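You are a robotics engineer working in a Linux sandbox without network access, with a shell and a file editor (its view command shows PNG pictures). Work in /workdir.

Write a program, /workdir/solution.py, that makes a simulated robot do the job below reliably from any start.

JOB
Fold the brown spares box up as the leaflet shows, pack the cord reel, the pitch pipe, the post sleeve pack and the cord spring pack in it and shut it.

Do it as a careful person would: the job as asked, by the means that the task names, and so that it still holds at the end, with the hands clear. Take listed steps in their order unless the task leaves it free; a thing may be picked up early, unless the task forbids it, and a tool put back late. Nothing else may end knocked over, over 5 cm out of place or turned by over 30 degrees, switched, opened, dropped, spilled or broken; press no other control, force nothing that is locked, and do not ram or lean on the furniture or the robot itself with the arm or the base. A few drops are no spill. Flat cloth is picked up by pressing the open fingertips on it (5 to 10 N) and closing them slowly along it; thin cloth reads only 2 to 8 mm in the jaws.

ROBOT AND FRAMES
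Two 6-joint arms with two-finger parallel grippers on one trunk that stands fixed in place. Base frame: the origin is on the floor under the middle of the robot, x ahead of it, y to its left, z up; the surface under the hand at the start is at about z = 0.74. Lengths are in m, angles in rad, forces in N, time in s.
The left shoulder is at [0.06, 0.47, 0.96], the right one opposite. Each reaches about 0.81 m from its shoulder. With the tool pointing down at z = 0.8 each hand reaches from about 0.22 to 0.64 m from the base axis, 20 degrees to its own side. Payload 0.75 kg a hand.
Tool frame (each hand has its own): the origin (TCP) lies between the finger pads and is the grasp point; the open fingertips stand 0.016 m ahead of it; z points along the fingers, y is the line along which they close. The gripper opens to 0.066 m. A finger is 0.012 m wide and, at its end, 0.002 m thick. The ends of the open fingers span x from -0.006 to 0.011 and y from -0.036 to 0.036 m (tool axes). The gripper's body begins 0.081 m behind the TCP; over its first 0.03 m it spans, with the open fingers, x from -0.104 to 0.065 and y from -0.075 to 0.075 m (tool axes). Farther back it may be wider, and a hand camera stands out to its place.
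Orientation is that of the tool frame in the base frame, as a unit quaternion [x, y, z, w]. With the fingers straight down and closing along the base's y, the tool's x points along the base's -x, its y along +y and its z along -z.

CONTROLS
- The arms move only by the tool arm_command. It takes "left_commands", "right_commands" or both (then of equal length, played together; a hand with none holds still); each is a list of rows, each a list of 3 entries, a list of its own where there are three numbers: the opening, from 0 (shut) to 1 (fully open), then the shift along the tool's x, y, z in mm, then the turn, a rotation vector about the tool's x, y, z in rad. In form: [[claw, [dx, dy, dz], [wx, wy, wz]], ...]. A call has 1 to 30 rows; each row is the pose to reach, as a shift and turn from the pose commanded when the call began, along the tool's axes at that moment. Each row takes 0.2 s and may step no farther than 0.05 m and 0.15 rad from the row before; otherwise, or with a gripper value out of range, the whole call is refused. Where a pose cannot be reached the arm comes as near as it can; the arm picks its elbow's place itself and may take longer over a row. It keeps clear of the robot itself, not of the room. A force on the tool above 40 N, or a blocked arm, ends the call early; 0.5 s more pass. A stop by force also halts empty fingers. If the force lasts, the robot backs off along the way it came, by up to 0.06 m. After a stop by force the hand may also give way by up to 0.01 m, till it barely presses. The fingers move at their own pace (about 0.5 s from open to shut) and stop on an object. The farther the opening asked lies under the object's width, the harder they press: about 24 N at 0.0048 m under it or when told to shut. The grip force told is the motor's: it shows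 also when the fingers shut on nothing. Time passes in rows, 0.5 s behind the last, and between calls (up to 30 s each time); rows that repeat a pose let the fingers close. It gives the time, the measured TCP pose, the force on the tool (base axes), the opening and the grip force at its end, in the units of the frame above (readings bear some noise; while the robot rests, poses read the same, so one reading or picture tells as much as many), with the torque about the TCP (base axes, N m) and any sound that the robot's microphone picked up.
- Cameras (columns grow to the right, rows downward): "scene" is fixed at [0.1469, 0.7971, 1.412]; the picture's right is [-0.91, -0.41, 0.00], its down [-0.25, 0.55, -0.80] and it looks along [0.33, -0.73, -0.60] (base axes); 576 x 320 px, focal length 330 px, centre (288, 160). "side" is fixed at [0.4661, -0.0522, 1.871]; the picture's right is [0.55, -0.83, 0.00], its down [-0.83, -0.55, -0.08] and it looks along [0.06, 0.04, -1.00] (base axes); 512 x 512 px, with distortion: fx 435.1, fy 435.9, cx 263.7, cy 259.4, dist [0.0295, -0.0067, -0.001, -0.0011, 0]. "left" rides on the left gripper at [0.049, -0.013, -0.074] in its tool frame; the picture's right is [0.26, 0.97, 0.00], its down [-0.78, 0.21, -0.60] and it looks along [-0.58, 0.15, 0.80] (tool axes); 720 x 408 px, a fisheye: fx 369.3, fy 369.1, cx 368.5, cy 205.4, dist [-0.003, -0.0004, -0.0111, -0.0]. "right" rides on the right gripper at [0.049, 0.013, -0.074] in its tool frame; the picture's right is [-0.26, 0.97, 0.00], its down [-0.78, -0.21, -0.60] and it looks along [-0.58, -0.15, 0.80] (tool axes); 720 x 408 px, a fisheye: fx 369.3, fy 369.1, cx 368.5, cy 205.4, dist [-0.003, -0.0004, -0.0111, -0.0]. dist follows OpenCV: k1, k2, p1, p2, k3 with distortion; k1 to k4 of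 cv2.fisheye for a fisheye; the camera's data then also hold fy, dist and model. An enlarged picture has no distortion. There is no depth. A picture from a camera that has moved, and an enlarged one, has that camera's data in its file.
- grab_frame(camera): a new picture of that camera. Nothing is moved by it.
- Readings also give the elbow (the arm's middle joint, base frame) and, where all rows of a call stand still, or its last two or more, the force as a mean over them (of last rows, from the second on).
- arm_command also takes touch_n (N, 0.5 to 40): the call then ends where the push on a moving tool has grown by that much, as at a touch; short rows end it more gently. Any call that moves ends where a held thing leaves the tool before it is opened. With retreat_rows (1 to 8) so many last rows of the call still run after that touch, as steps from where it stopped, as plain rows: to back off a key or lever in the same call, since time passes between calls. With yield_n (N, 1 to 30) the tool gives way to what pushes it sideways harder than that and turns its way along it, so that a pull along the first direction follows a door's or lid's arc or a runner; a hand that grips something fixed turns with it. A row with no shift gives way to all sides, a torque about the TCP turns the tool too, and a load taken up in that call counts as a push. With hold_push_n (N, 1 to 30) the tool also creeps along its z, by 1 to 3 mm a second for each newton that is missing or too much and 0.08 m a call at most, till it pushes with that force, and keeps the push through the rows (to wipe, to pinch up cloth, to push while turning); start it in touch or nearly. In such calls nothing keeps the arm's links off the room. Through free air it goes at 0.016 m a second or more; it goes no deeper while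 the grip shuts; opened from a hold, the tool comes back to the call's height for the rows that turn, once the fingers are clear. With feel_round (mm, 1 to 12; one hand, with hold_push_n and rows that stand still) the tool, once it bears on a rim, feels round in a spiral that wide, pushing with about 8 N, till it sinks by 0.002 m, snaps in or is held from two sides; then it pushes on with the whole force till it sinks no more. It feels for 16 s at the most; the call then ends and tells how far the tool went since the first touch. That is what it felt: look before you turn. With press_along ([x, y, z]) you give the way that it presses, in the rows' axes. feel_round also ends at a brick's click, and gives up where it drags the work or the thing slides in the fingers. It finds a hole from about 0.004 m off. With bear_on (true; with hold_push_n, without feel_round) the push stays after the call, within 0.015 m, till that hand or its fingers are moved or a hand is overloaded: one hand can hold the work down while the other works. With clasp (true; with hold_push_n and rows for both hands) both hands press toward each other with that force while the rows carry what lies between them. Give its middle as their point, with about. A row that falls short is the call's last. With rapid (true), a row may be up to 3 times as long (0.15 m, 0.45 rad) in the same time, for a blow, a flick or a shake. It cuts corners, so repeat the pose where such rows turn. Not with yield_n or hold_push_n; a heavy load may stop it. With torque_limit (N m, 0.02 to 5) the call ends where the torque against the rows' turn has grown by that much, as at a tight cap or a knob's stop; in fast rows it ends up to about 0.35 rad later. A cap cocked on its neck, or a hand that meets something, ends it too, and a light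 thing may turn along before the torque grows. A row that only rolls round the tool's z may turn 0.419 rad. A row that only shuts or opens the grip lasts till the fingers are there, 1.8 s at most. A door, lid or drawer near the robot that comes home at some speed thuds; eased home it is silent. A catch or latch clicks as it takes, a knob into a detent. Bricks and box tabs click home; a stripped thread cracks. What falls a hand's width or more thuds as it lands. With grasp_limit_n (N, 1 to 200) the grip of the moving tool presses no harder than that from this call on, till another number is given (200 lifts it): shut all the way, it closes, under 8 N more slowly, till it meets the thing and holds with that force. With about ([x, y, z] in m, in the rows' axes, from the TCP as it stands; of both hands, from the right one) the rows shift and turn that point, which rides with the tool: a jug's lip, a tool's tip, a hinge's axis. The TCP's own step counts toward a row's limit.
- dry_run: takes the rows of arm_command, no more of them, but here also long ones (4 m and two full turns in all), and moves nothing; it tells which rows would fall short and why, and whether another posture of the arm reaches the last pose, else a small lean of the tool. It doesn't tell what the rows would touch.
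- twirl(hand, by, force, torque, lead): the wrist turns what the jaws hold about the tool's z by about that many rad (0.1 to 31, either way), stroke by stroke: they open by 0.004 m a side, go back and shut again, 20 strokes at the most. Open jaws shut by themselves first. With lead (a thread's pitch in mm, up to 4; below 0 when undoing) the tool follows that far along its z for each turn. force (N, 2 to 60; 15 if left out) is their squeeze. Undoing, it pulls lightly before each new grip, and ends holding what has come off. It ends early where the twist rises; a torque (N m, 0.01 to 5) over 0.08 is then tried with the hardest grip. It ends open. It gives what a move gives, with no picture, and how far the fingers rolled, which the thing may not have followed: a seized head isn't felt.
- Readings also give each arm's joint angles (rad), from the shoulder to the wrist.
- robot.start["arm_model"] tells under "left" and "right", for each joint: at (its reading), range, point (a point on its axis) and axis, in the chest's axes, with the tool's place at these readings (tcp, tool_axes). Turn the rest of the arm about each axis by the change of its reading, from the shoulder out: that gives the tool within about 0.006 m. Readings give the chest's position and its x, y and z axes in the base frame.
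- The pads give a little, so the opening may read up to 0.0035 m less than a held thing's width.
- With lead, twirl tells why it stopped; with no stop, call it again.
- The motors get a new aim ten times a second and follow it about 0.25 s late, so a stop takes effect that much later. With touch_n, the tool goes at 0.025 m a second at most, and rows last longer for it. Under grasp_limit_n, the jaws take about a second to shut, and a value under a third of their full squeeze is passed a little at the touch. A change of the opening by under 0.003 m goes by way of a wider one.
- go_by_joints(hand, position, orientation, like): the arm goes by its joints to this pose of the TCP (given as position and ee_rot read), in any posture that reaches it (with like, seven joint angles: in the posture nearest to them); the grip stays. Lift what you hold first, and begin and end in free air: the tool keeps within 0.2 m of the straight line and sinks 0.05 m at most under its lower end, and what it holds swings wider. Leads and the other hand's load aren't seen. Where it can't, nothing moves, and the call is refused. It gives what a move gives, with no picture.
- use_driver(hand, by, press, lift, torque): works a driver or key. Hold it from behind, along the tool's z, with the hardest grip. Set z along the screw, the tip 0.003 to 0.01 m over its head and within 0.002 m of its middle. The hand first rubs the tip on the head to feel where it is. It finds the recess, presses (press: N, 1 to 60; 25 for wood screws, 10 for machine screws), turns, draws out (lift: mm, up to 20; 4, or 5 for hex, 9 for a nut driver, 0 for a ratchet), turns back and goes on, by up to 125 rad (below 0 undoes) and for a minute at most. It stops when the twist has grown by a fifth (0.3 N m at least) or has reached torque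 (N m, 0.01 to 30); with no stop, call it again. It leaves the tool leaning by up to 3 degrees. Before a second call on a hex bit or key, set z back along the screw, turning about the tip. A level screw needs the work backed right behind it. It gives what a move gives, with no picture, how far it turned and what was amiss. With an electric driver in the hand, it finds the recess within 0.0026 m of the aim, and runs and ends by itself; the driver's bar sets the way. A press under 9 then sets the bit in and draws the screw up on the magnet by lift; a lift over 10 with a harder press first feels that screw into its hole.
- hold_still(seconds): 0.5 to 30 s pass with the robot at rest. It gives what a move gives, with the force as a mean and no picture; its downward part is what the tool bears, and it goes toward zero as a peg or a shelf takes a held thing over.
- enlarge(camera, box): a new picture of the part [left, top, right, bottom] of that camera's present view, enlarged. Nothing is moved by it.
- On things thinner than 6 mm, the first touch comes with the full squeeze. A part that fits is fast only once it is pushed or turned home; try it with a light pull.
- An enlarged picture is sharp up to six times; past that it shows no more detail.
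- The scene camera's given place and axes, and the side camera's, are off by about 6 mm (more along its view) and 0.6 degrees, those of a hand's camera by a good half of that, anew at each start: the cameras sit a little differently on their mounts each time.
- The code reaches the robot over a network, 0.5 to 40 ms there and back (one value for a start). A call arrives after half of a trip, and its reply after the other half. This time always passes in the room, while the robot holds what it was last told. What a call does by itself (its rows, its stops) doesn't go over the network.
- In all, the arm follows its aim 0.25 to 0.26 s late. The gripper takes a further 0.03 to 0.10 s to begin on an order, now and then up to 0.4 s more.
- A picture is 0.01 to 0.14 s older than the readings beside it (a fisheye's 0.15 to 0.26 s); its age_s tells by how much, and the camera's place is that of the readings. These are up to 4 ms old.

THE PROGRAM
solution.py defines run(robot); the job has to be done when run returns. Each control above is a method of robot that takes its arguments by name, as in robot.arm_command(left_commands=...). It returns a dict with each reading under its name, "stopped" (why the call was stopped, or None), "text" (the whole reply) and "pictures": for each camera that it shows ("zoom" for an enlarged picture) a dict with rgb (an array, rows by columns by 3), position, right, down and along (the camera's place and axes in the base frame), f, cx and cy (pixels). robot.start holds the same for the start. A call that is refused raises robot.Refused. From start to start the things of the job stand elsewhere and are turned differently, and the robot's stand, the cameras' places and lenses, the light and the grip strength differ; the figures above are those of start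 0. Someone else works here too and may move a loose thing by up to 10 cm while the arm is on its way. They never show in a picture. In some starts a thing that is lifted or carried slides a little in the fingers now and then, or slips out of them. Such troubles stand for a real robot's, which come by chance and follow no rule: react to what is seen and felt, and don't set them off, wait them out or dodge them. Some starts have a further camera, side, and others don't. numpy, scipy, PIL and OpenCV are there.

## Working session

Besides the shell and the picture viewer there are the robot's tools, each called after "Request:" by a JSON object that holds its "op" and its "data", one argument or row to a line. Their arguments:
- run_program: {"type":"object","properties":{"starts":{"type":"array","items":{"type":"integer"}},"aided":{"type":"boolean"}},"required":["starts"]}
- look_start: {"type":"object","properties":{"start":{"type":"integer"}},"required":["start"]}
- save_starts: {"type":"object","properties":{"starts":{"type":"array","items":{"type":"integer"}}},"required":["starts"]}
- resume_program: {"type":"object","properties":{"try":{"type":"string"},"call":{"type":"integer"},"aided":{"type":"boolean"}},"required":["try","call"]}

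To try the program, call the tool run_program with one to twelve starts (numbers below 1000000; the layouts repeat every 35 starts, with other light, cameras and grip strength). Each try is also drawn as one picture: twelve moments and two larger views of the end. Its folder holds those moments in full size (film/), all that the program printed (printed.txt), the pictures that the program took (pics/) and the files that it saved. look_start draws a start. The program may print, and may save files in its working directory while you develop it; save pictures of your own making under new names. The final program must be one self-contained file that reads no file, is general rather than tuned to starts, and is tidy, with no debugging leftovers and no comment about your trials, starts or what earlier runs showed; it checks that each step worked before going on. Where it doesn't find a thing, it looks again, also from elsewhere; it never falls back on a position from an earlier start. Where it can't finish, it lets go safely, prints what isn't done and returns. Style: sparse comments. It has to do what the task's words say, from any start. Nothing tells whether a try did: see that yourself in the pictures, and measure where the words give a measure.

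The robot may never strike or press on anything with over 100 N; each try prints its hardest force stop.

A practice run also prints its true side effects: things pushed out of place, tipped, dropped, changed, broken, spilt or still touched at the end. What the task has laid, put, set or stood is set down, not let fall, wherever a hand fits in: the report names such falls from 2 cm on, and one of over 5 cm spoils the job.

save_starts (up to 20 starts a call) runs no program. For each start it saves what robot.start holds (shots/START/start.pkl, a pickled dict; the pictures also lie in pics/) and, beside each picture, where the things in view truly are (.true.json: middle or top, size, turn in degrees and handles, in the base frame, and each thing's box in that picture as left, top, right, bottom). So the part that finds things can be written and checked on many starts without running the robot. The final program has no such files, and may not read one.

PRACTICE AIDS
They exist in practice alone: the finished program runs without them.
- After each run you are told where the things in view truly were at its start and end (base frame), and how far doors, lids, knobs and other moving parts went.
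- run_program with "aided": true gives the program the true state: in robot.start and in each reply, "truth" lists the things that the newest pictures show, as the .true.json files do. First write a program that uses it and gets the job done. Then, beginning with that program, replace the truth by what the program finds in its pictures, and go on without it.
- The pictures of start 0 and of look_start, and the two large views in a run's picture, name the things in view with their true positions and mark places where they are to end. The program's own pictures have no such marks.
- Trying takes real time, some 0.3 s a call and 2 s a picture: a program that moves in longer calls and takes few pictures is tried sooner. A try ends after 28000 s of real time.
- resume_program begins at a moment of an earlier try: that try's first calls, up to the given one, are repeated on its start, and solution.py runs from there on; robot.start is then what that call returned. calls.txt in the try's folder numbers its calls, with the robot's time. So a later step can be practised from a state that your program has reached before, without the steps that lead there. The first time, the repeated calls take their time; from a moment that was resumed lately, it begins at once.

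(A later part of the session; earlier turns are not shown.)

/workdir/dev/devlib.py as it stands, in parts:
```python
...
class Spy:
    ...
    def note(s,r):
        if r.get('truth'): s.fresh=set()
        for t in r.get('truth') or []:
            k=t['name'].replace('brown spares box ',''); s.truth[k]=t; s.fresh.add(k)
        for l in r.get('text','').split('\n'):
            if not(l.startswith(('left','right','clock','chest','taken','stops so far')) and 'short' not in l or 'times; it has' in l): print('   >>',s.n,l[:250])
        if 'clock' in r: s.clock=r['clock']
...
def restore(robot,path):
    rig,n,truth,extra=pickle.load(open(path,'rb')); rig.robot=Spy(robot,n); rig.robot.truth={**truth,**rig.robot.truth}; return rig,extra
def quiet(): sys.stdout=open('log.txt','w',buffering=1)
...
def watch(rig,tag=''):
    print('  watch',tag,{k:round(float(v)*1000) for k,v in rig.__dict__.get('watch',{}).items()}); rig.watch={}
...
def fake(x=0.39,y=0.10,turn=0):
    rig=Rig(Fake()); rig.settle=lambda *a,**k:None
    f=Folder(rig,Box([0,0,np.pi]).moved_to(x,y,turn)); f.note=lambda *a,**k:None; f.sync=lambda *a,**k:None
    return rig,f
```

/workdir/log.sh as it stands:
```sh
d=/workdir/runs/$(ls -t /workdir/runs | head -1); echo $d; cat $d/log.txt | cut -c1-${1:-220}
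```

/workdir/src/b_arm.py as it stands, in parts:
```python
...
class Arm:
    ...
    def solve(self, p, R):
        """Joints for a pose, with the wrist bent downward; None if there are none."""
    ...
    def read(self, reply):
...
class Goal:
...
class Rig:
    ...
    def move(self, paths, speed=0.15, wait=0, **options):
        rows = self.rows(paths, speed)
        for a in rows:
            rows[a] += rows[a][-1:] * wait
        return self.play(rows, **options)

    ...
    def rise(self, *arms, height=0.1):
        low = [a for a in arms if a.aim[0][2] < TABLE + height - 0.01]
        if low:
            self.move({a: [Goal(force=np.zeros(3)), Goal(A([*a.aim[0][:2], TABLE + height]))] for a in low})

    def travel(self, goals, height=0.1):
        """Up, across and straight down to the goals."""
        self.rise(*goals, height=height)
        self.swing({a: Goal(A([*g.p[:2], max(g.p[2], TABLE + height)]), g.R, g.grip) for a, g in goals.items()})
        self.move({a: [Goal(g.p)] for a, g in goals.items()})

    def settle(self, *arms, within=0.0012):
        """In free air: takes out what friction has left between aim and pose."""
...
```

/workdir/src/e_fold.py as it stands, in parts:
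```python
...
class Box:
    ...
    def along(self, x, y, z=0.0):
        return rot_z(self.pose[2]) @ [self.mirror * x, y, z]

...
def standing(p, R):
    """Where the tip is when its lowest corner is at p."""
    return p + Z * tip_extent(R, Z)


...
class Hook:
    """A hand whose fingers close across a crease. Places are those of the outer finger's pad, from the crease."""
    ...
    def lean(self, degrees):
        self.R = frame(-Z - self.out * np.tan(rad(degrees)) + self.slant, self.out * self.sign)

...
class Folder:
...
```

```bash
cd /workdir; for r in 017 018 019 020; do echo == $r; cut -c1-170 runs/${r}_start5/log.txt | head -34; done
```

```text
== 017
[27] sync |  | box [0.421, 0.084, 0.741] -178.0 0
  down: p [122.7 -20.9   6.3] err [ 1.2  0.9 -0.3] F [-3. -2.  5.] w 65.8 [34]  |  | box [0.421, 0.084, 0.741] -178.0 0
  pushed: p [113.3 -22.    7. ] err [-1.2 -0.1  0.4] F [19.  6. -1.] w 65.9 [36]  |  | box [0.421, 0.084, 0.741] -178.0 0
  30: p [ 97.6 -18.3  18.8] err [-10.9   3.6  -9.7] F [12.  8. -4.] w 65.9 [38]  |  | box [0.419, 0.085, 0.741] -177.0 0
  60: p [ 80.3 -19.1  37.1] err [-10.1   2.8  -8.5] F [11.  7. -4.] w 65.9 [40]  |  | box [0.419, 0.085, 0.741] -177.0 0
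  105: p [ 47.6 -21.1  37.7] err [-8.1  0.7 -6.3] F [10.  7. -3.] w 65.9 [42]  |  | box [0.419, 0.085, 0.741] -177.0 0
  top: p [ 24.8 -23.8   9.8] err [-2.4 -1.9 -3. ] F [3. 0. 5.] w 65.9 [44]  |  | box [0.419, 0.085, 0.741] -177.0 0
[47] sync |  | box [0.42, 0.085, 0.741] -177.0 0
  watch  {'hands': 48, 'plat': 114, '-foot': -592, 'body z': 34, 'elbow': 85, 'q4': 54}
  down: p [-121.8   20.9    5.8] err [-0.2 -0.9 -0.8] F [-5. 11.  6.] w 65.9 [55]  |  | box [0.42, 0.085, 0.741] -177.0 0
  pushed: p [-115.3   19.9    5.9] err [-0.8 -2.  -0.7] F [-9.  5.  4.] w 65.9 [57]  |  | box [0.421, 0.085, 0.741] -177.0 0
  30: p [-97.6  24.1  26.1] err [10.9  2.3 -2.4] F [-1.  1. -4.] w 65.9 [59]  |  | box [0.422, 0.084, 0.741] -176.0 0
  60: p [-81.5  23.7  41.8] err [ 9.   1.9 -3.8] F [-3.  5. -3.] w 65.9 [61]  |  | box [0.422, 0.084, 0.741] -176.0 0
  105: p [-48.6  22.8  43.8] err [ 7.1  1.  -0.3] F [-8. 10.  3.] w 65.9 [63]  |  | box [0.422, 0.084, 0.741] -176.0 0
  top: p [-28.5  23.1   8.4] err [-1.2  1.2 -4.3] F [-8. 10.  6.] w 65.9 [65]  |  | box [0.422, 0.084, 0.741] -176.0 0
[68] sync |  | box [0.422, 0.084, 0.741] -176.0 0
  watch  {'hands': 51, 'plat': 34, '-foot': -515, 'body z': 34, 'elbow': 116, 'q4': 42}
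saved a at call 69
== 018
[75] sync | LS=0 | box [0.462, 0.083, 0.742] -176.0 0
[79] sync | RS=0 LS=0 | box [0.463, 0.082, 0.741] -176.0 0
the right hand does not reach [0.339 0.074 0.84 ]
[80] sync | RS=0 LS=0 | box [0.463, 0.082, 0.741] -176.0 0
  open25 down: p [-126.7    0.7   13.5] err [-0.1  0.7 -1.3] F [ 1. -9. 12.] w 65.4 [86]  | RS=0 LS=0 | box [0.463, 0.082, 0.741] -176.0 0
  push: p [-118.8   -2.    13.5] err [-1.2 -2.  -1.3] F [-12.  15.   5.] w 65.9 [87]  | RS=0 LS=0 | box [0.463, 0.082, 0.741] -176.0 0
  2: p [-118.5   -1.8   13.7] err [-1.  -1.8 -3.1] F [-5. -4. -3.] w 65.9 [90]  | RS=0 LS=0 | box [0.464, 0.082, 0.741] -176.0 0
  4: p [-118.2   -1.1   14.2] err [-0.7 -1.1 -4.6] F [-4.  0. -4.] w 65.9 [92]  | RS=1 LS=0 | box [0.464, 0.082, 0.741] -176.0 0
  7: p [-118.2   -0.8   14.6] err [-0.6 -0.8 -7.2] F [-3. -8. -5.] w 65.9 [94]  | RS=1 LS=0 | box [0.464, 0.082, 0.741] -176.0 0
  10: p [-107.1    3.7   21.9] err [10.5  3.7 -2.9] F [ 3. -6. -5.] w 65.9 [96]  | RS=1 LS=0 | box [0.464, 0.082, 0.741] -176.0 0
[98] sync | RS=1 LS=0 | box [0.464, 0.082, 0.741] -176.0 0
  shut30 down: p [-156.9   -0.4    0.2] err [-0.4 -0.4 -0.8] F [ 0. -0.  2.] w 0.0 [105]  | RS=1 LS=0 | box [0.464, 0.082, 0.741] -176.0 0
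  push: p [-149.9   -0.1   -0.7] err [-2.4 -0.1 -1.7] F [-5.  1.  2.] w 0.0 [106]  | RS=1 LS=0 | box [0.465, 0.082, 0.741] -176.0 0
  2: p [-149.8   -0.1   -0.6] err [-2.3 -0.1 -3.6] F [-2. -8. -5.] w 0.0 [109]  | RS=1 LS=0 | box [0.465, 0.082, 0.741] -176.0 0
  4: p [-143.8    0.6    4.1] err [ 3.7  0.6 -0.9] F [  4. -13.  -4.] w 0.0 [111]  | RS=1 LS=0 | box [0.465, 0.082, 0.741] -176.0 0
  7: p [-138.2    3.3    8.1] err [9.3 3.3 0.1] F [  5. -13.  -5.] w 0.0 [113]  | RS=1 LS=0 | box [0.465, 0.082, 0.741] -176.0 0
  10: p [-138.3    3.5   10.1] err [ 9.2  3.5 -0.9] F [  4. -14.  -5.] w 0.0 [115]  | RS=1 LS=0 | box [0.465, 0.082, 0.741] -176.0 0
[117] sync | RS=1 LS=0 | box [0.465, 0.082, 0.741] -176.0 0
  open8 slant down: p [-125.2    2.9    5.6] err [-1.4  1.1 -1. ] F [-2.  3.  8.] w 65.9 [124]  | RS=1 LS=0 | box [0.465, 0.082, 0.741] -176.0 0
  push: p [-116.     4.5    5.6] err [-1.2  2.6 -1. ] F [-8.  6.  4.] w 65.9 [125]  | RS=1 LS=0 | box [0.465, 0.082, 0.741] -176.0 0
  2: p [-115.9    4.3    5.9] err [-1.2  2.5 -2.7] F [-5.  2. -4.] w 65.9 [128]  | RS=1 LS=0 | box [0.465, 0.082, 0.741] -176.0 0
  4: p [-115.7    3.9    6.6] err [-1.   2.1 -4. ] F [-4. -1. -5.] w 65.9 [130]  | RS=1 LS=0 | box [0.465, 0.082, 0.741] -176.0 0
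  7: p [-115.7    3.8    8.1] err [-1.   1.9 -5.5] F [-4. -1. -4.] w 65.9 [132]  | RS=1 LS=0 | box [0.465, 0.082, 0.741] -176.0 0
  10: p [-107.5    5.4   18.3] err [7.2 3.6 1.7] F [ 6. -9. -4.] w 65.9 [134]  | RS=1 LS=0 | box [0.465, 0.082, 0.741] -176.0 0
== 019
[75] sync | RS=0 LS=0 RW=0 | box [0.464, 0.059, 0.741] -176.0 0
[79] sync | RS=0 LS=0 | box [0.464, 0.058, 0.741] -176.0 0
  open8 down: p [-125.     7.     4.9] err [-1.2  0.7 -1.3] F [ 2. -1. 13.] w 65.9 [85]  | RS=0 LS=0 | box [0.464, 0.058, 0.741] -176.0 0
  push: p [-113.     5.     5.8] err [ 1.8 -1.3 -0.4] F [-16.   7.   5.] w 65.9 [86]  | RS=0 LS=0 | box [0.467, 0.059, 0.741] -176.0 0
  2: p [-111.     4.     7.6] err [ 3.8 -2.2 -0.6] F [-13.   5.  -4.] w 65.9 [88]  | RS=2 LS=0 | box [0.469, 0.06, 0.741] -176.0 0
  4: p [-110.7    4.     7.9] err [ 4.1 -2.3 -2.3] F [-8. -3. -5.] w 65.9 [90]  | RS=2 LS=0 | box [0.469, 0.06, 0.741] -176.0 0
  6: p [-110.5    4.     8.1] err [ 4.3 -2.3 -4.1] F [-7. -4. -6.] w 65.9 [92]  | RS=3 LS=0 | box [0.47, 0.06, 0.741] -176.0 0
  8: p [-110.1    3.8    9.5] err [ 4.7 -2.5 -4.7] F [-4. -8. -6.] w 65.9 [94]  | RS=4 LS=0 | box [0.47, 0.06, 0.741] -176.0 0
  10: p [-109.9    3.8   11.1] err [ 4.9 -2.5 -5.1] F [-7. -5. -6.] w 65.9 [97]  | RS=6 LS=0 | box [0.47, 0.06, 0.741] -176.0 0
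  13: p [-109.6    3.8   13.3] err [ 5.2 -2.5 -5.9] F [-7. -5. -7.] w 65.9 [99]  | RS=8 LS=0 | box [0.47, 0.06, 0.741] -176.0 0
  16: p [-109.     4.3   16.5] err [ 5.8 -2.  -5.7] F [-6. -6. -8.] w 65.9 [101]  | RS=12 LS=0 | box [0.47, 0.06, 0.741] -176.0 0
  20: p [-92.   12.5  27.8] err [22.8  6.2  1.6] F [-1.  1. -5.] w 65.9 [103]  | RS=0 LS=0 | box [0.471, 0.06, 0.741] -176.0 0
[105] sync | RS=0 LS=0 | box [0.471, 0.06, 0.741] -176.0 0
  shut40 down: p [-157.4    4.9   -0.3] err [-0.9 -0.1 -1.6] F [-3.  8.  6.] w 0.0 [112]  | RS=0 LS=0 | box [0.471, 0.06, 0.741] -176.0 0
  push: p [-148.8    3.1   -0.5] err [-1.3 -1.9 -1.7] F [-15.  12.   3.] w 0.0 [113]  | RS=0 LS=0 | box [0.472, 0.06, 0.741] -176.0 0
  2: p [-148.     3.3    0.2] err [-0.5 -1.7 -3.1] F [-11.  -2.  -5.] w 0.0 [115]  | RS=0 LS=0 | box [0.473, 0.061, 0.741] -175.0 0
  4: p [-126.9   11.4   10.3] err [20.6  6.4  5. ] F [ 3. -9. -4.] w 0.0 [117]  | RS=0 LS=0 | box [0.473, 0.061, 0.741] -175.0 0
  6: p [-126.6   13.    10.6] err [20.9  8.   3.3] F [  4. -11.  -5.] w 0.0 [119]  | RS=0 LS=0 | box [0.473, 0.061, 0.741] -175.0 0
  8: p [-126.7   13.5   13. ] err [20.8  8.5  3.7] F [  5. -12.  -6.] w 0.0 [121]  | RS=0 LS=0 | box [0.473, 0.061, 0.741] -175.0 0
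  10: p [-126.7   13.1   14.8] err [20.8  8.1  3.5] F [  3. -10.  -5.] w 0.0 [124]  | RS=0 LS=0 | box [0.473, 0.061, 0.741] -175.0 0
  13: p [-126.4   12.8   17.9] err [21.1  7.8  3.6] F [  3. -11.  -6.] w 0.0 [126]  | RS=0 LS=0 | box [0.473, 0.061, 0.741] -175.0 0
  16: p [-126.6   13.1   21.2] err [20.9  8.1  3.9] F [  4. -11.  -6.] w 0.0 [128]  | RS=0 LS=0 | box [0.473, 0.061, 0.741] -175.0 0
  20: p [-126.5   13.2   24.8] err [21.   8.2  3.6] F [  4. -11.  -5.] w 0.0 [130]  | RS=0 LS=0 | box [0.473, 0.061, 0.741] -175.0 0
[132] sync | RS=0 LS=0 | box [0.473, 0.061, 0.741] -175.0 0
== 020
[70] sync | RS=0 LS=0 | box [0.422, 0.084, 0.741] -176.0 0
   down: p [-121.5    7.1    6.6] err [ 0.5  0.5 -0.7] F [ 4. -6. 12.] w 65.7 [76]  | RS=0 LS=0 | box [0.422, 0.084, 0.741] -176.0 0
  push: p [-116.2    7.6    6.6] err [-1.3  1.  -0.7] F [-22.  15.   8.] w 66.1 [77]  | RS=0 LS=0 | box [0.422, 0.084, 0.741] -176.0 0
  11: p [-116.     7.7    8.4] err [-1.   1.2 -9.9] F [-15.   2.  -5.] w 66.1 [79]  | RS=3 LS=0 | box [0.422, 0.084, 0.741] -176.0 0
  rel: p [-120.7    9.4    9. ] err [ 1.3  2.8 -5.3] F [  6. -12.  -4.] w 65.9 [81]  | RS=1 LS=0 | box [0.423, 0.084, 0.741] -176.0 0
   down: p [-121.6    8.3    6.5] err [ 0.3  1.8 -0.8] F [ 1.  1. 10.] w 65.7 [82]  | RS=1 LS=0 | box [0.423, 0.084, 0.741] -176.0 0
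  push: p [-115.5    7.6    6.4] err [-0.6  1.  -0.9] F [-19.  13.   9.] w 66.1 [83]  | RS=1 LS=0 | box [0.423, 0.084, 0.741] -176.0 0
  11: p [-115.3    7.1    9.5] err [-0.3  0.6 -8.8] F [-9. -9. -6.] w 66.1 [85]  | RS=4 LS=0 | box [0.423, 0.084, 0.741] -176.0 0
  rel: p [-120.1    7.4    9.9] err [ 1.9  0.8 -4.4] F [ 5. -9. -4.] w 65.9 [88]  | RS=1 LS=0 | box [0.424, 0.084, 0.741] -176.0 0
   down: p [-121.3    8.2    6.3] err [ 0.7  1.6 -1. ] F [ 3. -4. 13.] w 65.9 [89]  | RS=1 LS=0 | box [0.424, 0.084, 0.741] -176.0 0
  push: p [-114.3    7.5    6.6] err [ 0.7  0.9 -0.7] F [-22.  18.   9.] w 66.1 [90]  | RS=0 LS=0 | box [0.424, 0.084, 0.741] -176.0 0
  16: p [-114.     7.5   13.2] err [  1.    0.9 -10.1] F [-10.  -4.  -6.] w 66.1 [92]  | RS=8 LS=0 | box [0.424, 0.084, 0.741] -176.0 0
  rel: p [-120.     8.6   15.1] err [ 2.   2.  -4.2] F [  7. -11.  -4.] w 65.9 [95]  | RS=0 LS=0 | box [0.424, 0.085, 0.741] -176.0 0
   down: p [-121.5    8.8    6.2] err [ 0.5  2.2 -1.1] F [-3.  5.  9.] w 65.8 [96]  | RS=0 LS=0 | box [0.424, 0.085, 0.741] -176.0 0
  push: p [-113.9    8.4    6.5] err [ 1.   1.8 -0.8] F [-20.  12.   8.] w 66.1 [97]  | RS=0 LS=0 | box [0.424, 0.085, 0.741] -176.0 0
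  25: p [-111.5   10.    21.8] err [  3.5   3.5 -10.5] F [-13.   1.  -7.] w 65.9 [99]  | RS=18 LS=0 | box [0.425, 0.084, 0.741] -176.0 0
  rel: p [-121.5   10.    23.2] err [ 0.4  3.4 -5.1] F [  5. -11.  -4.] w 65.9 [102]  | RS=5 LS=0 | box [0.425, 0.084, 0.741] -176.0 0
[103] sync | RS=5 LS=0 | box [0.425, 0.084, 0.741] -176.0 0
```

```bash
cd /workdir; cat > solution.py <<'E'
import sys; sys.path.insert(0,'/workdir/dev')
from devlib import *
def prise(f,arm,hinge,out,length,slant,down,squeeze,rolls):
    rig,box=f.rig,f.box
    hook=Hook(arm,box.at(*hinge),box.along(*out),box.along(*slant),3.5,length)
    def inner(inward,roll,opening,force=None,grip=None,up=0):
        hook.lean(-roll)
        pad=standing(hook.crease+(-hook.out*inward+Z*(3+up))*MM,hook.R)
        return Goal(pad+hook.R[:,1]*hook.sign*opening*MM/2,hook.R,opening/66 if grip is None else grip,force)
    d=8; w=length+d
    rig.travel({arm:inner(d,-3,min(66,w+8),up=12)}); rig.settle(arm)
    rig.move({arm:[inner(d,-3,min(66,w+8)),Goal(force=-Z*down)]},speed=0.05,wait=1); f.note('down',arm)
    rig.move({arm:[inner(d,-3,w,grip=0)]},speed=0.05,wait=5,grasp_limit_n=squeeze); f.note('shut',arm)
    for r in rolls:
        rig.move({arm:[inner(d,r,w,grip=0)]},speed=0.05); f.note(r,arm)
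    rig.move({arm:[Goal(grip=1)]},wait=2,grasp_limit_n=200); f.note('open',arm)
    rig.rise(arm); f.sync()
def run(robot):
    quiet(); rig,ex_=restore(robot,'/workdir/runs/021_start5/a.pkl')
    f=Folder(rig,Box(ex_['box']))
    prise(f,f.front,(96.5,0),(1,0),50.8,(0,0.2),12,8,(0,4,10,20,30))
    prise(f,f.back,(-96.5,0),(-1,0),50.8,(0,0),12,8,(0,4,10,20,30))
E
cat > /tmp/k.py <<'E'
import sys; sys.path.insert(0,'/workdir/dev'); sys.path.insert(0,'/workdir')
from solution import *
rig,f=fake(0.409,0.082)
prise(f,f.front,(96.5,0),(1,0),50.8,(0,0.2),12,8,(0,4,10,20,30)); watch(rig)
prise(f,f.back,(-96.5,0),(-1,0),50.8,(0,0),12,8,(0,4,10,20,30)); watch(rig)
E
python3 /tmp/k.py
```

```text
Traceback (most recent call last):
  File "/tmp/k.py", line 4, in <module>
    prise(f,f.front,(96.5,0),(1,0),50.8,(0,0.2),12,8,(0,4,10,20,30)); watch(rig)
    ~~~~~^^^^^^^^^^^^^^^^^^^^^^^^^^^^^^^^^^^^^^^^^^^^^^^^^^^^^^^^^^^
  File "/workdir/solution.py", line 11, in prise
    rig.travel({arm:inner(d,-3,min(66,w+8),up=12)}); rig.settle(arm)
    ~~~~~~~~~~^^^^^^^^^^^^^^^^^^^^^^^^^^^^^^^^^^^^^
  File "<string>", line 297, in travel
  File "<string>", line 277, in swing
devlib.Failed: the left hand does not reach [0.53  0.082 0.84 ]
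```

```bash
cd /workdir; sed -i 's/(0,0.2),12/(0,0.4),12/' solution.py /tmp/k.py; python3 /tmp/k.py
```

```text
  watch  {'hands': 9000, 'plat': 135, '-foot': -573, 'body z': 55, 'elbow': 80, 'q4': 26}Traceback (most recent call last):
  File "/tmp/k.py", line 5, in <module>
    prise(f,f.back,(-96.5,0),(-1,0),50.8,(0,0),12,8,(0,4,10,20,30)); watch(rig)
    ~~~~~^^^^^^^^^^^^^^^^^^^^^^^^^^^^^^^^^^^^^^^^^^^^^^^^^^^^^^^^^^
  File "/workdir/solution.py", line 15, in prise
    rig.move({arm:[inner(d,r,w,grip=0)]},speed=0.05); f.note(r,arm)
    ~~~~~~~~^^^^^^^^^^^^^^^^^^^^^^^^^^^^^^^^^^^^^^^^
  File "<string>", line 264, in move
  File "<string>", line 222, in rows
devlib.Failed: the right hand does not reach [0.291 0.082 0.743]
```

Request:
{"op": "resume_program", "data": {
  "try": "021_start5",
  "call": 76,
  "aided": true
}}

```text
start 5: the program crashed; ended at 108 s after 36 calls; force stops 0; side effects: spares box is still touched; spares box right side is still touched; picture: runs/022_start5/film.png
truly, at the start (base frame, m): brown spares box middle [0.419, 0.119, 0.741], turned -172.0 degrees; cord reel middle [0.348, 0.378, 0.751], turned 176.0 degrees; brown spares box inside top [0.419, 0.117, 0.743], turned -172.0 degrees; pitch pipe middle [0.539, 0.362, 0.749], turned -23.0 degrees; post sleeve pack middle [0.317, -0.304, 0.75], turned -81.0 degrees; cord spring pack middle [0.388, -0.306, 0.749], turned -107.0 degrees; brown spares box right lid wing middle [0.34, -0.117, 0.741], turned to 0.0 degrees (shut 90.0, open 0.0); brown spares box right back ear middle [0.314, -0.009, 0.741], turned to 0.0 degrees (shut 90.0, open 0.0); brown spares box lid middle [0.45, -0.098, 0.741], turned to 0.0 degrees (shut 90.0, open 0.0); brown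 spares box back wall middle [0.435, 0.008, 0.741], turned to -0.0 degrees (shut 90.0, open 0.0); brown spares box front wall middle [0.403, 0.23, 0.741], turned to -0.0 degrees (shut 90.0, open 0.0); brown spares box wall top middle [0.398, 0.259, 0.741], turned to -0.0 degrees (shut 90.0, open 0.0); brown spares box right front ear middle [0.282, 0.213, 0.741], turned to -0.0 degrees (shut 90.0, open 0.0); brown spares box inner wall middle [0.394, 0.287, 0.741], turned to -0.0 degrees (shut 90.0, open 0.0); brown spares box lid flap middle [0.465, -0.199, 0.741], turned to 0.0 degrees (shut 90.0, open 0.0); brown spares box right side middle [0.298, 0.102, 0.741], turned to 0.0 degrees (shut 90.0, open 0.0)
truly, at the end (base frame, m): brown spares box middle [0.403, 0.079, 0.741], turned -176.0 degrees; cord reel middle [0.348, 0.378, 0.751], turned 176.0 degrees; brown spares box inside top [0.403, 0.078, 0.743], turned -176.0 degrees; pitch pipe middle [0.539, 0.362, 0.749], turned -23.0 degrees; post sleeve pack middle [0.317, -0.304, 0.75], turned -81.0 degrees; cord spring pack middle [0.388, -0.306, 0.749], turned -107.0 degrees; brown spares box right side middle [0.281, 0.071, 0.745], turned to 7.7 degrees (shut 90.0, open 0.0); brown spares box right back ear middle [0.289, -0.041, 0.745], turned to 0.2 degrees (shut 90.0, open 0.0); brown spares box right front ear middle [0.273, 0.183, 0.745], turned to 0.0 degrees (shut 90.0, open 0.0); brown spares box left side middle [0.524, 0.088, 0.742], turned to 0.4 degrees (shut 90.0, open 0.0); brown spares box left front ear middle [0.516, 0.2, 0.742], turned to 0.2 degrees (shut 90.0, open 0.0); brown spares box left back ear middle [0.532, -0.023, 0.742], turned to 0.1 degrees (shut 90.0, open 0.0); brown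 spares box back wall middle [0.411, -0.033, 0.741], turned to 0.1 degrees (shut 90.0, open 0.0); brown spares box front wall middle [0.395, 0.191, 0.742], turned to 0.1 degrees (shut 90.0, open 0.0); brown spares box wall top middle [0.393, 0.22, 0.742], turned to -0.0 degrees (shut 90.0, open 0.0); brown spares box inner wall middle [0.391, 0.249, 0.742], turned to -0.0 degrees (shut 90.0, open 0.0)
truly, parts that move: brown spares box right lid wing turns from 90 (shut) to 0 (open) degrees: 0 at the start, 0 to 0.4 on the way, 0.4 at the end; brown spares box right back ear turns from 90 (shut) to 0 (open) degrees: 0 at the start, 0 to 0.2 on the way, 0.2 at the end; brown spares box lid turns from 90 (shut) to 0 (open) degrees: 0 at the start, -0.1 to 0 on the way, 0 at the end; brown spares box back wall turns from 90 (shut) to 0 (open) degrees: -0 at the start, -0 to 0.1 on the way, 0.1 at the end; brown spares box front wall turns from 90 (shut) to 0 (open) degrees: -0 at the start, -0 to 0.2 on the way, 0.1 at the end; brown spares box wall top turns from 90 (shut) to 0 (open) degrees: -0 at the start, -0 to -0 on the way, -0 at the end; brown spares box right front ear turns from 90 (shut) to 0 (open) degrees: -0 at the start, -0 to -0 on the way, 0 at the end; brown spares box inner wall turns from 90 (shut) to 0 (open) degrees: -0 at the start, -0 to -0 on the way, -0 at the end
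Traceback (most recent call last):
  File "solution.py", line 22, in run
    prise(f,f.back,(-96.5,0),(-1,0),50.8,(0,0),12,8,(0,4,10,20,30))
    ~~~~~^^^^^^^^^^^^^^^^^^^^^^^^^^^^^^^^^^^^^^^^^^^^^^^^^^^^^^^^^^
  File "solution.py", line 15, in prise
    rig.move({arm:[inner(d,r,w,grip=0)]},speed=0.05); f.note(r,arm)
    ~~~~~~~~^^^^^^^^^^^^^^^^^^^^^^^^^^^^^^^^^^^^^^^^
  File "<string>", line 264, in move
  File "<string>", line 222, in rows
devlib.Failed: the right hand does not reach [0.286 0.071 0.747]
```

```bash
cd /workdir; ./log.sh
```

```text
/workdir/runs/022_start5
  down: p [120.7  -0.2   3.7] err [-0.8 -0.7 -0.2] F [ 1.  1. 21.] w 65.9 [83]  | LS=0 | box [0.409, 0.082, 0.741] -178.0 0
  shut: p [118.2  -0.7   3.9] err [ 0.3 -1.3 -0. ] F [ 7.  5. 10.] w 58.8 [85]  | LS=0 | box [0.41, 0.082, 0.741] -178.0 0
  0: p [117.4  -1.4   5.1] err [-0.5 -1.4 -0.2] F [12.  7. 11.] w 58.7 [87]  | LS=3 | box [0.409, 0.082, 0.741] -178.0 0
  4: p [115.9  -2.7   6.8] err [-1.9 -2.  -0.3] F [11.  8.  9.] w 58.5 [89]  | LS=6 | box [0.408, 0.082, 0.741] -177.0 0
  10: p [108.9  -3.7   8. ] err [-8.6 -1.9 -1.9] F [ 1.  0. 14.] w 44.1 [91]  | LS=0 | box [0.408, 0.082, 0.741] -177.0 0
  20: p [103.6  -7.5   5.9] err [-12.7  -4.   -8.7] F [-1.  0.  5.] w 0.0 [93]  | LS=0 | box [0.42, 0.085, 0.741] -177.0 0
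  30: p [103.1  -9.7   5.5] err [-11.3  -4.5 -13.5] F [7. 8. 3.] w 0.0 [95]  | LS=0 | box [0.419, 0.087, 0.741] -177.0 0
  open: p [113.8  -9.7  20.3] err [-0.6 -4.5  1.3] F [ 3. -2.  7.] w 64.5 [97]  | LS=0 | box [0.404, 0.08, 0.741] -176.0 0
[99] sync | LS=0 | box [0.403, 0.079, 0.742] -176.0 0
  down: p [-123.6    0.5    0.5] err [-2.1  0.5 -0.9] F [-3. 10. 20.] w 65.2 [106]  | RS=0 LS=0 | box [0.403, 0.079, 0.741] -176.0 0
  shut: p [-120.8    0.6    0.5] err [-2.9  0.6 -1.1] F [-0. -6. 21.] w 57.8 [108]  | RS=0 LS=0 | box [0.403, 0.079, 0.741] -176.0 0
  0: p [-120.8    0.5    1.7] err [-2.9  0.5 -1.3] F [-8. 12. 22.] w 57.8 [110]  | RS=3 LS=0 | box [0.403, 0.079, 0.741] -176.0 0
  4: p [-120.6    0.5    3.8] err [-2.7  0.5 -1.4] F [-10.  14.  17.] w 57.5 [112]  | RS=8 LS=0 | box [0.403, 0.079, 0.741] -176.0 0
```

```bash
cd /workdir; python3 - <<'E'
s=open('solution.py').read()
s=s.replace("box.along(*slant),3.5,length)","box.along(*slant),-15,length)")
s=s[:s.index("    prise(f,f.front")]+"""    prise(f,f.front,(96.5,0),(1,0),50.8,(0,0.4),14,16,(4,8,12,20,30))
    prise(f,f.back,(-96.5,0),(-1,0),50.8,(0,-0.1),14,12,(4,8,12,20,30))
"""
s=s.replace("f.note(r,arm)","f.note(r,arm)\n        if arm.width<(length-3)*MM: break")
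open('solution.py','w').write(s)
E
cat > /tmp/k.py <<'E'
import sys; sys.path.insert(0,'/workdir/dev'); sys.path.insert(0,'/workdir')
from solution import *
rig,f=fake(0.409,0.082)
for s in (0,-0.1,-0.2,-0.3):
  h=Hook(f.back,f.box.at(-96.5,0),f.box.along(-1,0),f.box.along(0,s),-15,50)
  for l in (3,-10,-20,-30):
    h.lean(l); g=h.at(50,0); print(s,l,f.back.solve(g.p,g.R))
E
python3 /tmp/k.py
```

```text
0 3 None
0 -10 None
0 -20 None
0 -30 None
-0.1 3 [ 1.1728  1.0802  0.8001 -0.0104  1.1493 -0.3916]
-0.1 -10 None
-0.1 -20 None
-0.1 -30 None
-0.2 3 [1.1538 0.9723 1.0313 0.0402 0.937  2.7091]
-0.2 -10 [1.08   1.0932 0.8201 0.2677 1.149  2.5333]
-0.2 -20 None
-0.2 -30 None
-0.3 3 [ 1.1429  0.93    1.1287  0.1027  0.7989 -0.4817]
-0.3 -10 [ 1.0702  1.0402  0.9373  0.3387  1.0139 -0.6838]
-0.3 -20 [ 1.0231  1.1733  0.7123  0.4652  1.2268 -0.7504]
-0.3 -30 None
```

```bash
cd /workdir; sed -i 's/prise(f,f.back,(-96.5,0),(-1,0),50.8,(0,-0.1)/prise(f,f.front,(-96.5,0),(-1,0),50.8,(0,0)/' solution.py
cat > /tmp/k.py <<'E'
import sys; sys.path.insert(0,'/workdir/dev'); sys.path.insert(0,'/workdir')
from solution import *
rig,f=fake(0.409,0.082)
prise(f,f.front,(96.5,0),(1,0),50.8,(0,0.4),12,8,(30,)); watch(rig)
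prise(f,f.front,(-96.5,0),(-1,0),50.8,(0,0),12,8,(30,)); watch(rig)
E
python3 /tmp/k.py
```

```text
  watch  {'hands': 9000, 'plat': 135, '-foot': -573, 'body z': 55, 'elbow': 80, 'q4': 26}
  watch  {'hands': 9000, 'plat': 28, '-foot': -461, 'body z': 65, 'elbow': 125, 'q4': 55}
```

Request:
{"op": "resume_program", "data": {
  "try": "021_start5",
  "call": 76,
  "aided": true
}}

```text
start 5: the program ran to its end; ended at 107 s after 36 calls; force stops 0; side effects: none; picture: runs/023_start5/film.png
truly, at the start (base frame, m): brown spares box middle [0.419, 0.119, 0.741], turned -172.0 degrees; cord reel middle [0.348, 0.378, 0.751], turned 176.0 degrees; brown spares box inside top [0.419, 0.117, 0.743], turned -172.0 degrees; pitch pipe middle [0.539, 0.362, 0.749], turned -23.0 degrees; post sleeve pack middle [0.317, -0.304, 0.75], turned -81.0 degrees; cord spring pack middle [0.388, -0.306, 0.749], turned -107.0 degrees; brown spares box right lid wing middle [0.34, -0.117, 0.741], turned to 0.0 degrees (shut 90.0, open 0.0); brown spares box right back ear middle [0.314, -0.009, 0.741], turned to 0.0 degrees (shut 90.0, open 0.0); brown spares box lid middle [0.45, -0.098, 0.741], turned to 0.0 degrees (shut 90.0, open 0.0); brown spares box back wall middle [0.435, 0.008, 0.741], turned to -0.0 degrees (shut 90.0, open 0.0); brown spares box front wall middle [0.403, 0.23, 0.741], turned to -0.0 degrees (shut 90.0, open 0.0); brown spares box wall top middle [0.398, 0.259, 0.741], turned to -0.0 degrees (shut 90.0, open 0.0); brown spares box right front ear middle [0.282, 0.213, 0.741], turned to -0.0 degrees (shut 90.0, open 0.0); brown spares box inner wall middle [0.394, 0.287, 0.741], turned to -0.0 degrees (shut 90.0, open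 0.0); brown spares box lid flap middle [0.465, -0.199, 0.741], turned to 0.0 degrees (shut 90.0, open 0.0); brown spares box right side middle [0.298, 0.102, 0.741], turned to 0.0 degrees (shut 90.0, open 0.0)
truly, at the end (base frame, m): brown spares box middle [0.396, 0.078, 0.741], turned -176.0 degrees; cord reel middle [0.348, 0.378, 0.751], turned 176.0 degrees; brown spares box inside top [0.396, 0.077, 0.743], turned -176.0 degrees; pitch pipe middle [0.539, 0.362, 0.749], turned -23.0 degrees; post sleeve pack middle [0.317, -0.304, 0.75], turned -80.0 degrees; cord spring pack middle [0.388, -0.306, 0.749], turned -107.0 degrees; brown spares box right side middle [0.274, 0.07, 0.743], turned to 2.7 degrees (shut 90.0, open 0.0); brown spares box lid middle [0.411, -0.14, 0.742], turned to -0.0 degrees (shut 90.0, open 0.0); brown spares box back wall middle [0.404, -0.034, 0.742], turned to 0.0 degrees (shut 90.0, open 0.0); brown spares box right back ear middle [0.282, -0.041, 0.743], turned to 0.2 degrees (shut 90.0, open 0.0); brown spares box right front ear middle [0.267, 0.183, 0.743], turned to 0.1 degrees (shut 90.0, open 0.0); brown spares box right lid wing middle [0.299, -0.151, 0.742], turned to 0.4 degrees (shut 90.0, open 0.0); brown spares box left lid wing middle [0.522, -0.136, 0.742], turned to 0.4 degrees (shut 90.0, open 0.0); brown spares box left back ear middle [0.525, -0.025, 0.742], turned to 0.2 degrees (shut 90.0, open 0.0); brown spares box lid flap middle [0.417, -0.243, 0.742], turned to 0.4 degrees (shut 90.0, open 0.0); brown spares box front wall middle [0.389, 0.19, 0.742], turned to 0.1 degrees (shut 90.0, open 0.0)
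truly, parts that move: brown spares box right lid wing turns from 90 (shut) to 0 (open) degrees: 0 at the start, 0 to 0.4 on the way, 0.4 at the end; brown spares box right back ear turns from 90 (shut) to 0 (open) degrees: 0 at the start, 0 to 0.2 on the way, 0.2 at the end; brown spares box lid turns from 90 (shut) to 0 (open) degrees: 0 at the start, -0.2 to 0 on the way, -0 at the end; brown spares box back wall turns from 90 (shut) to 0 (open) degrees: -0 at the start, -0 to 0.2 on the way, 0 at the end; brown spares box front wall turns from 90 (shut) to 0 (open) degrees: -0 at the start, -0 to 0.3 on the way, 0.1 at the end; brown spares box wall top turns from 90 (shut) to 0 (open) degrees: -0 at the start, -0 to -0 on the way, -0 at the end; brown spares box right front ear turns from 90 (shut) to 0 (open) degrees: -0 at the start, -0 to 0.1 on the way, 0.1 at the end; brown spares box inner wall turns from 90 (shut) to 0 (open) degrees: -0 at the start, -0 to -0 on the way, -0 at the end
```

```bash
cd /workdir; ./log.sh
```

```text
/workdir/runs/023_start5
  down: p [121.3   0.1   3.8] err [-0.1 -0.5  0. ] F [ 1.  1. 19.] w 65.7 [83]  | LS=0 | box [0.409, 0.082, 0.741] -178.0 0
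  shut: p [119.3  -2.4   4.4] err [ 1.5 -2.9  0.4] F [4. 1. 9.] w 45.2 [85]  | LS=1 | box [0.405, 0.082, 0.741] -177.0 0
  4: p [114.3  -3.7   5.6] err [-3.5 -3.  -1.5] F [ 3.  1. 15.] w 30.7 [87]  | LS=0 LFE=0 | box [0.404, 0.081, 0.741] -176.0 0
  open: p [115.5  -4.7   7.4] err [-2.3 -4.   0.3] F [-6. -4.  0.] w 65.7 [89]  | LS=0 LFE=0 | box [0.391, 0.08, 0.741] -176.0 0
[91] sync | LS=0 LFE=0 | box [0.391, 0.08, 0.741] -176.0 0
  down: p [-121.8    1.6    2. ] err [-0.3  1.6  0.6] F [-1. -1. 22.] w 65.2 [98]  | RS=0 | box [0.391, 0.08, 0.741] -176.0 0
  shut: p [-120.8    1.4    2. ] err [-3.   1.4  0.4] F [-6. -0. 19.] w 63.1 [100]  | RS=0 | box [0.391, 0.08, 0.741] -176.0 0
  4: p [-118.8    1.3    5.9] err [-1.   1.3  0.7] F [-5. -6. 17.] w 58.1 [102]  | RS=7 | box [0.391, 0.08, 0.741] -176.0 0
  8: p [-118.5    1.3    7.7] err [-0.9  1.3  0.4] F [-5. -6. 18.] w 58.0 [104]  | RS=11 | box [0.391, 0.08, 0.741] -176.0 0
  12: p [-117.9    1.4    9.7] err [-0.6  1.4  0.1] F [-6. -5. 18.] w 57.5 [106]  | RS=16 | box [0.391, 0.08, 0.741] -176.0 0
  20: p [-109.5   -0.     9.5] err [ 6.6 -0.  -4.2] F [ 1. -1. 11.] w 30.7 [108]  | RS=3 | box [0.386, 0.081, 0.742] -176.0 0
  open: p [-113.8    3.5   15.1] err [2.4 3.5 1.4] F [-3.  0.  8.] w 64.7 [110]  | RS=3 | box [0.396, 0.078, 0.741] -176.0 0
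[112] sync | RS=3 | box [0.396, 0.078, 0.741] -176.0 0
```

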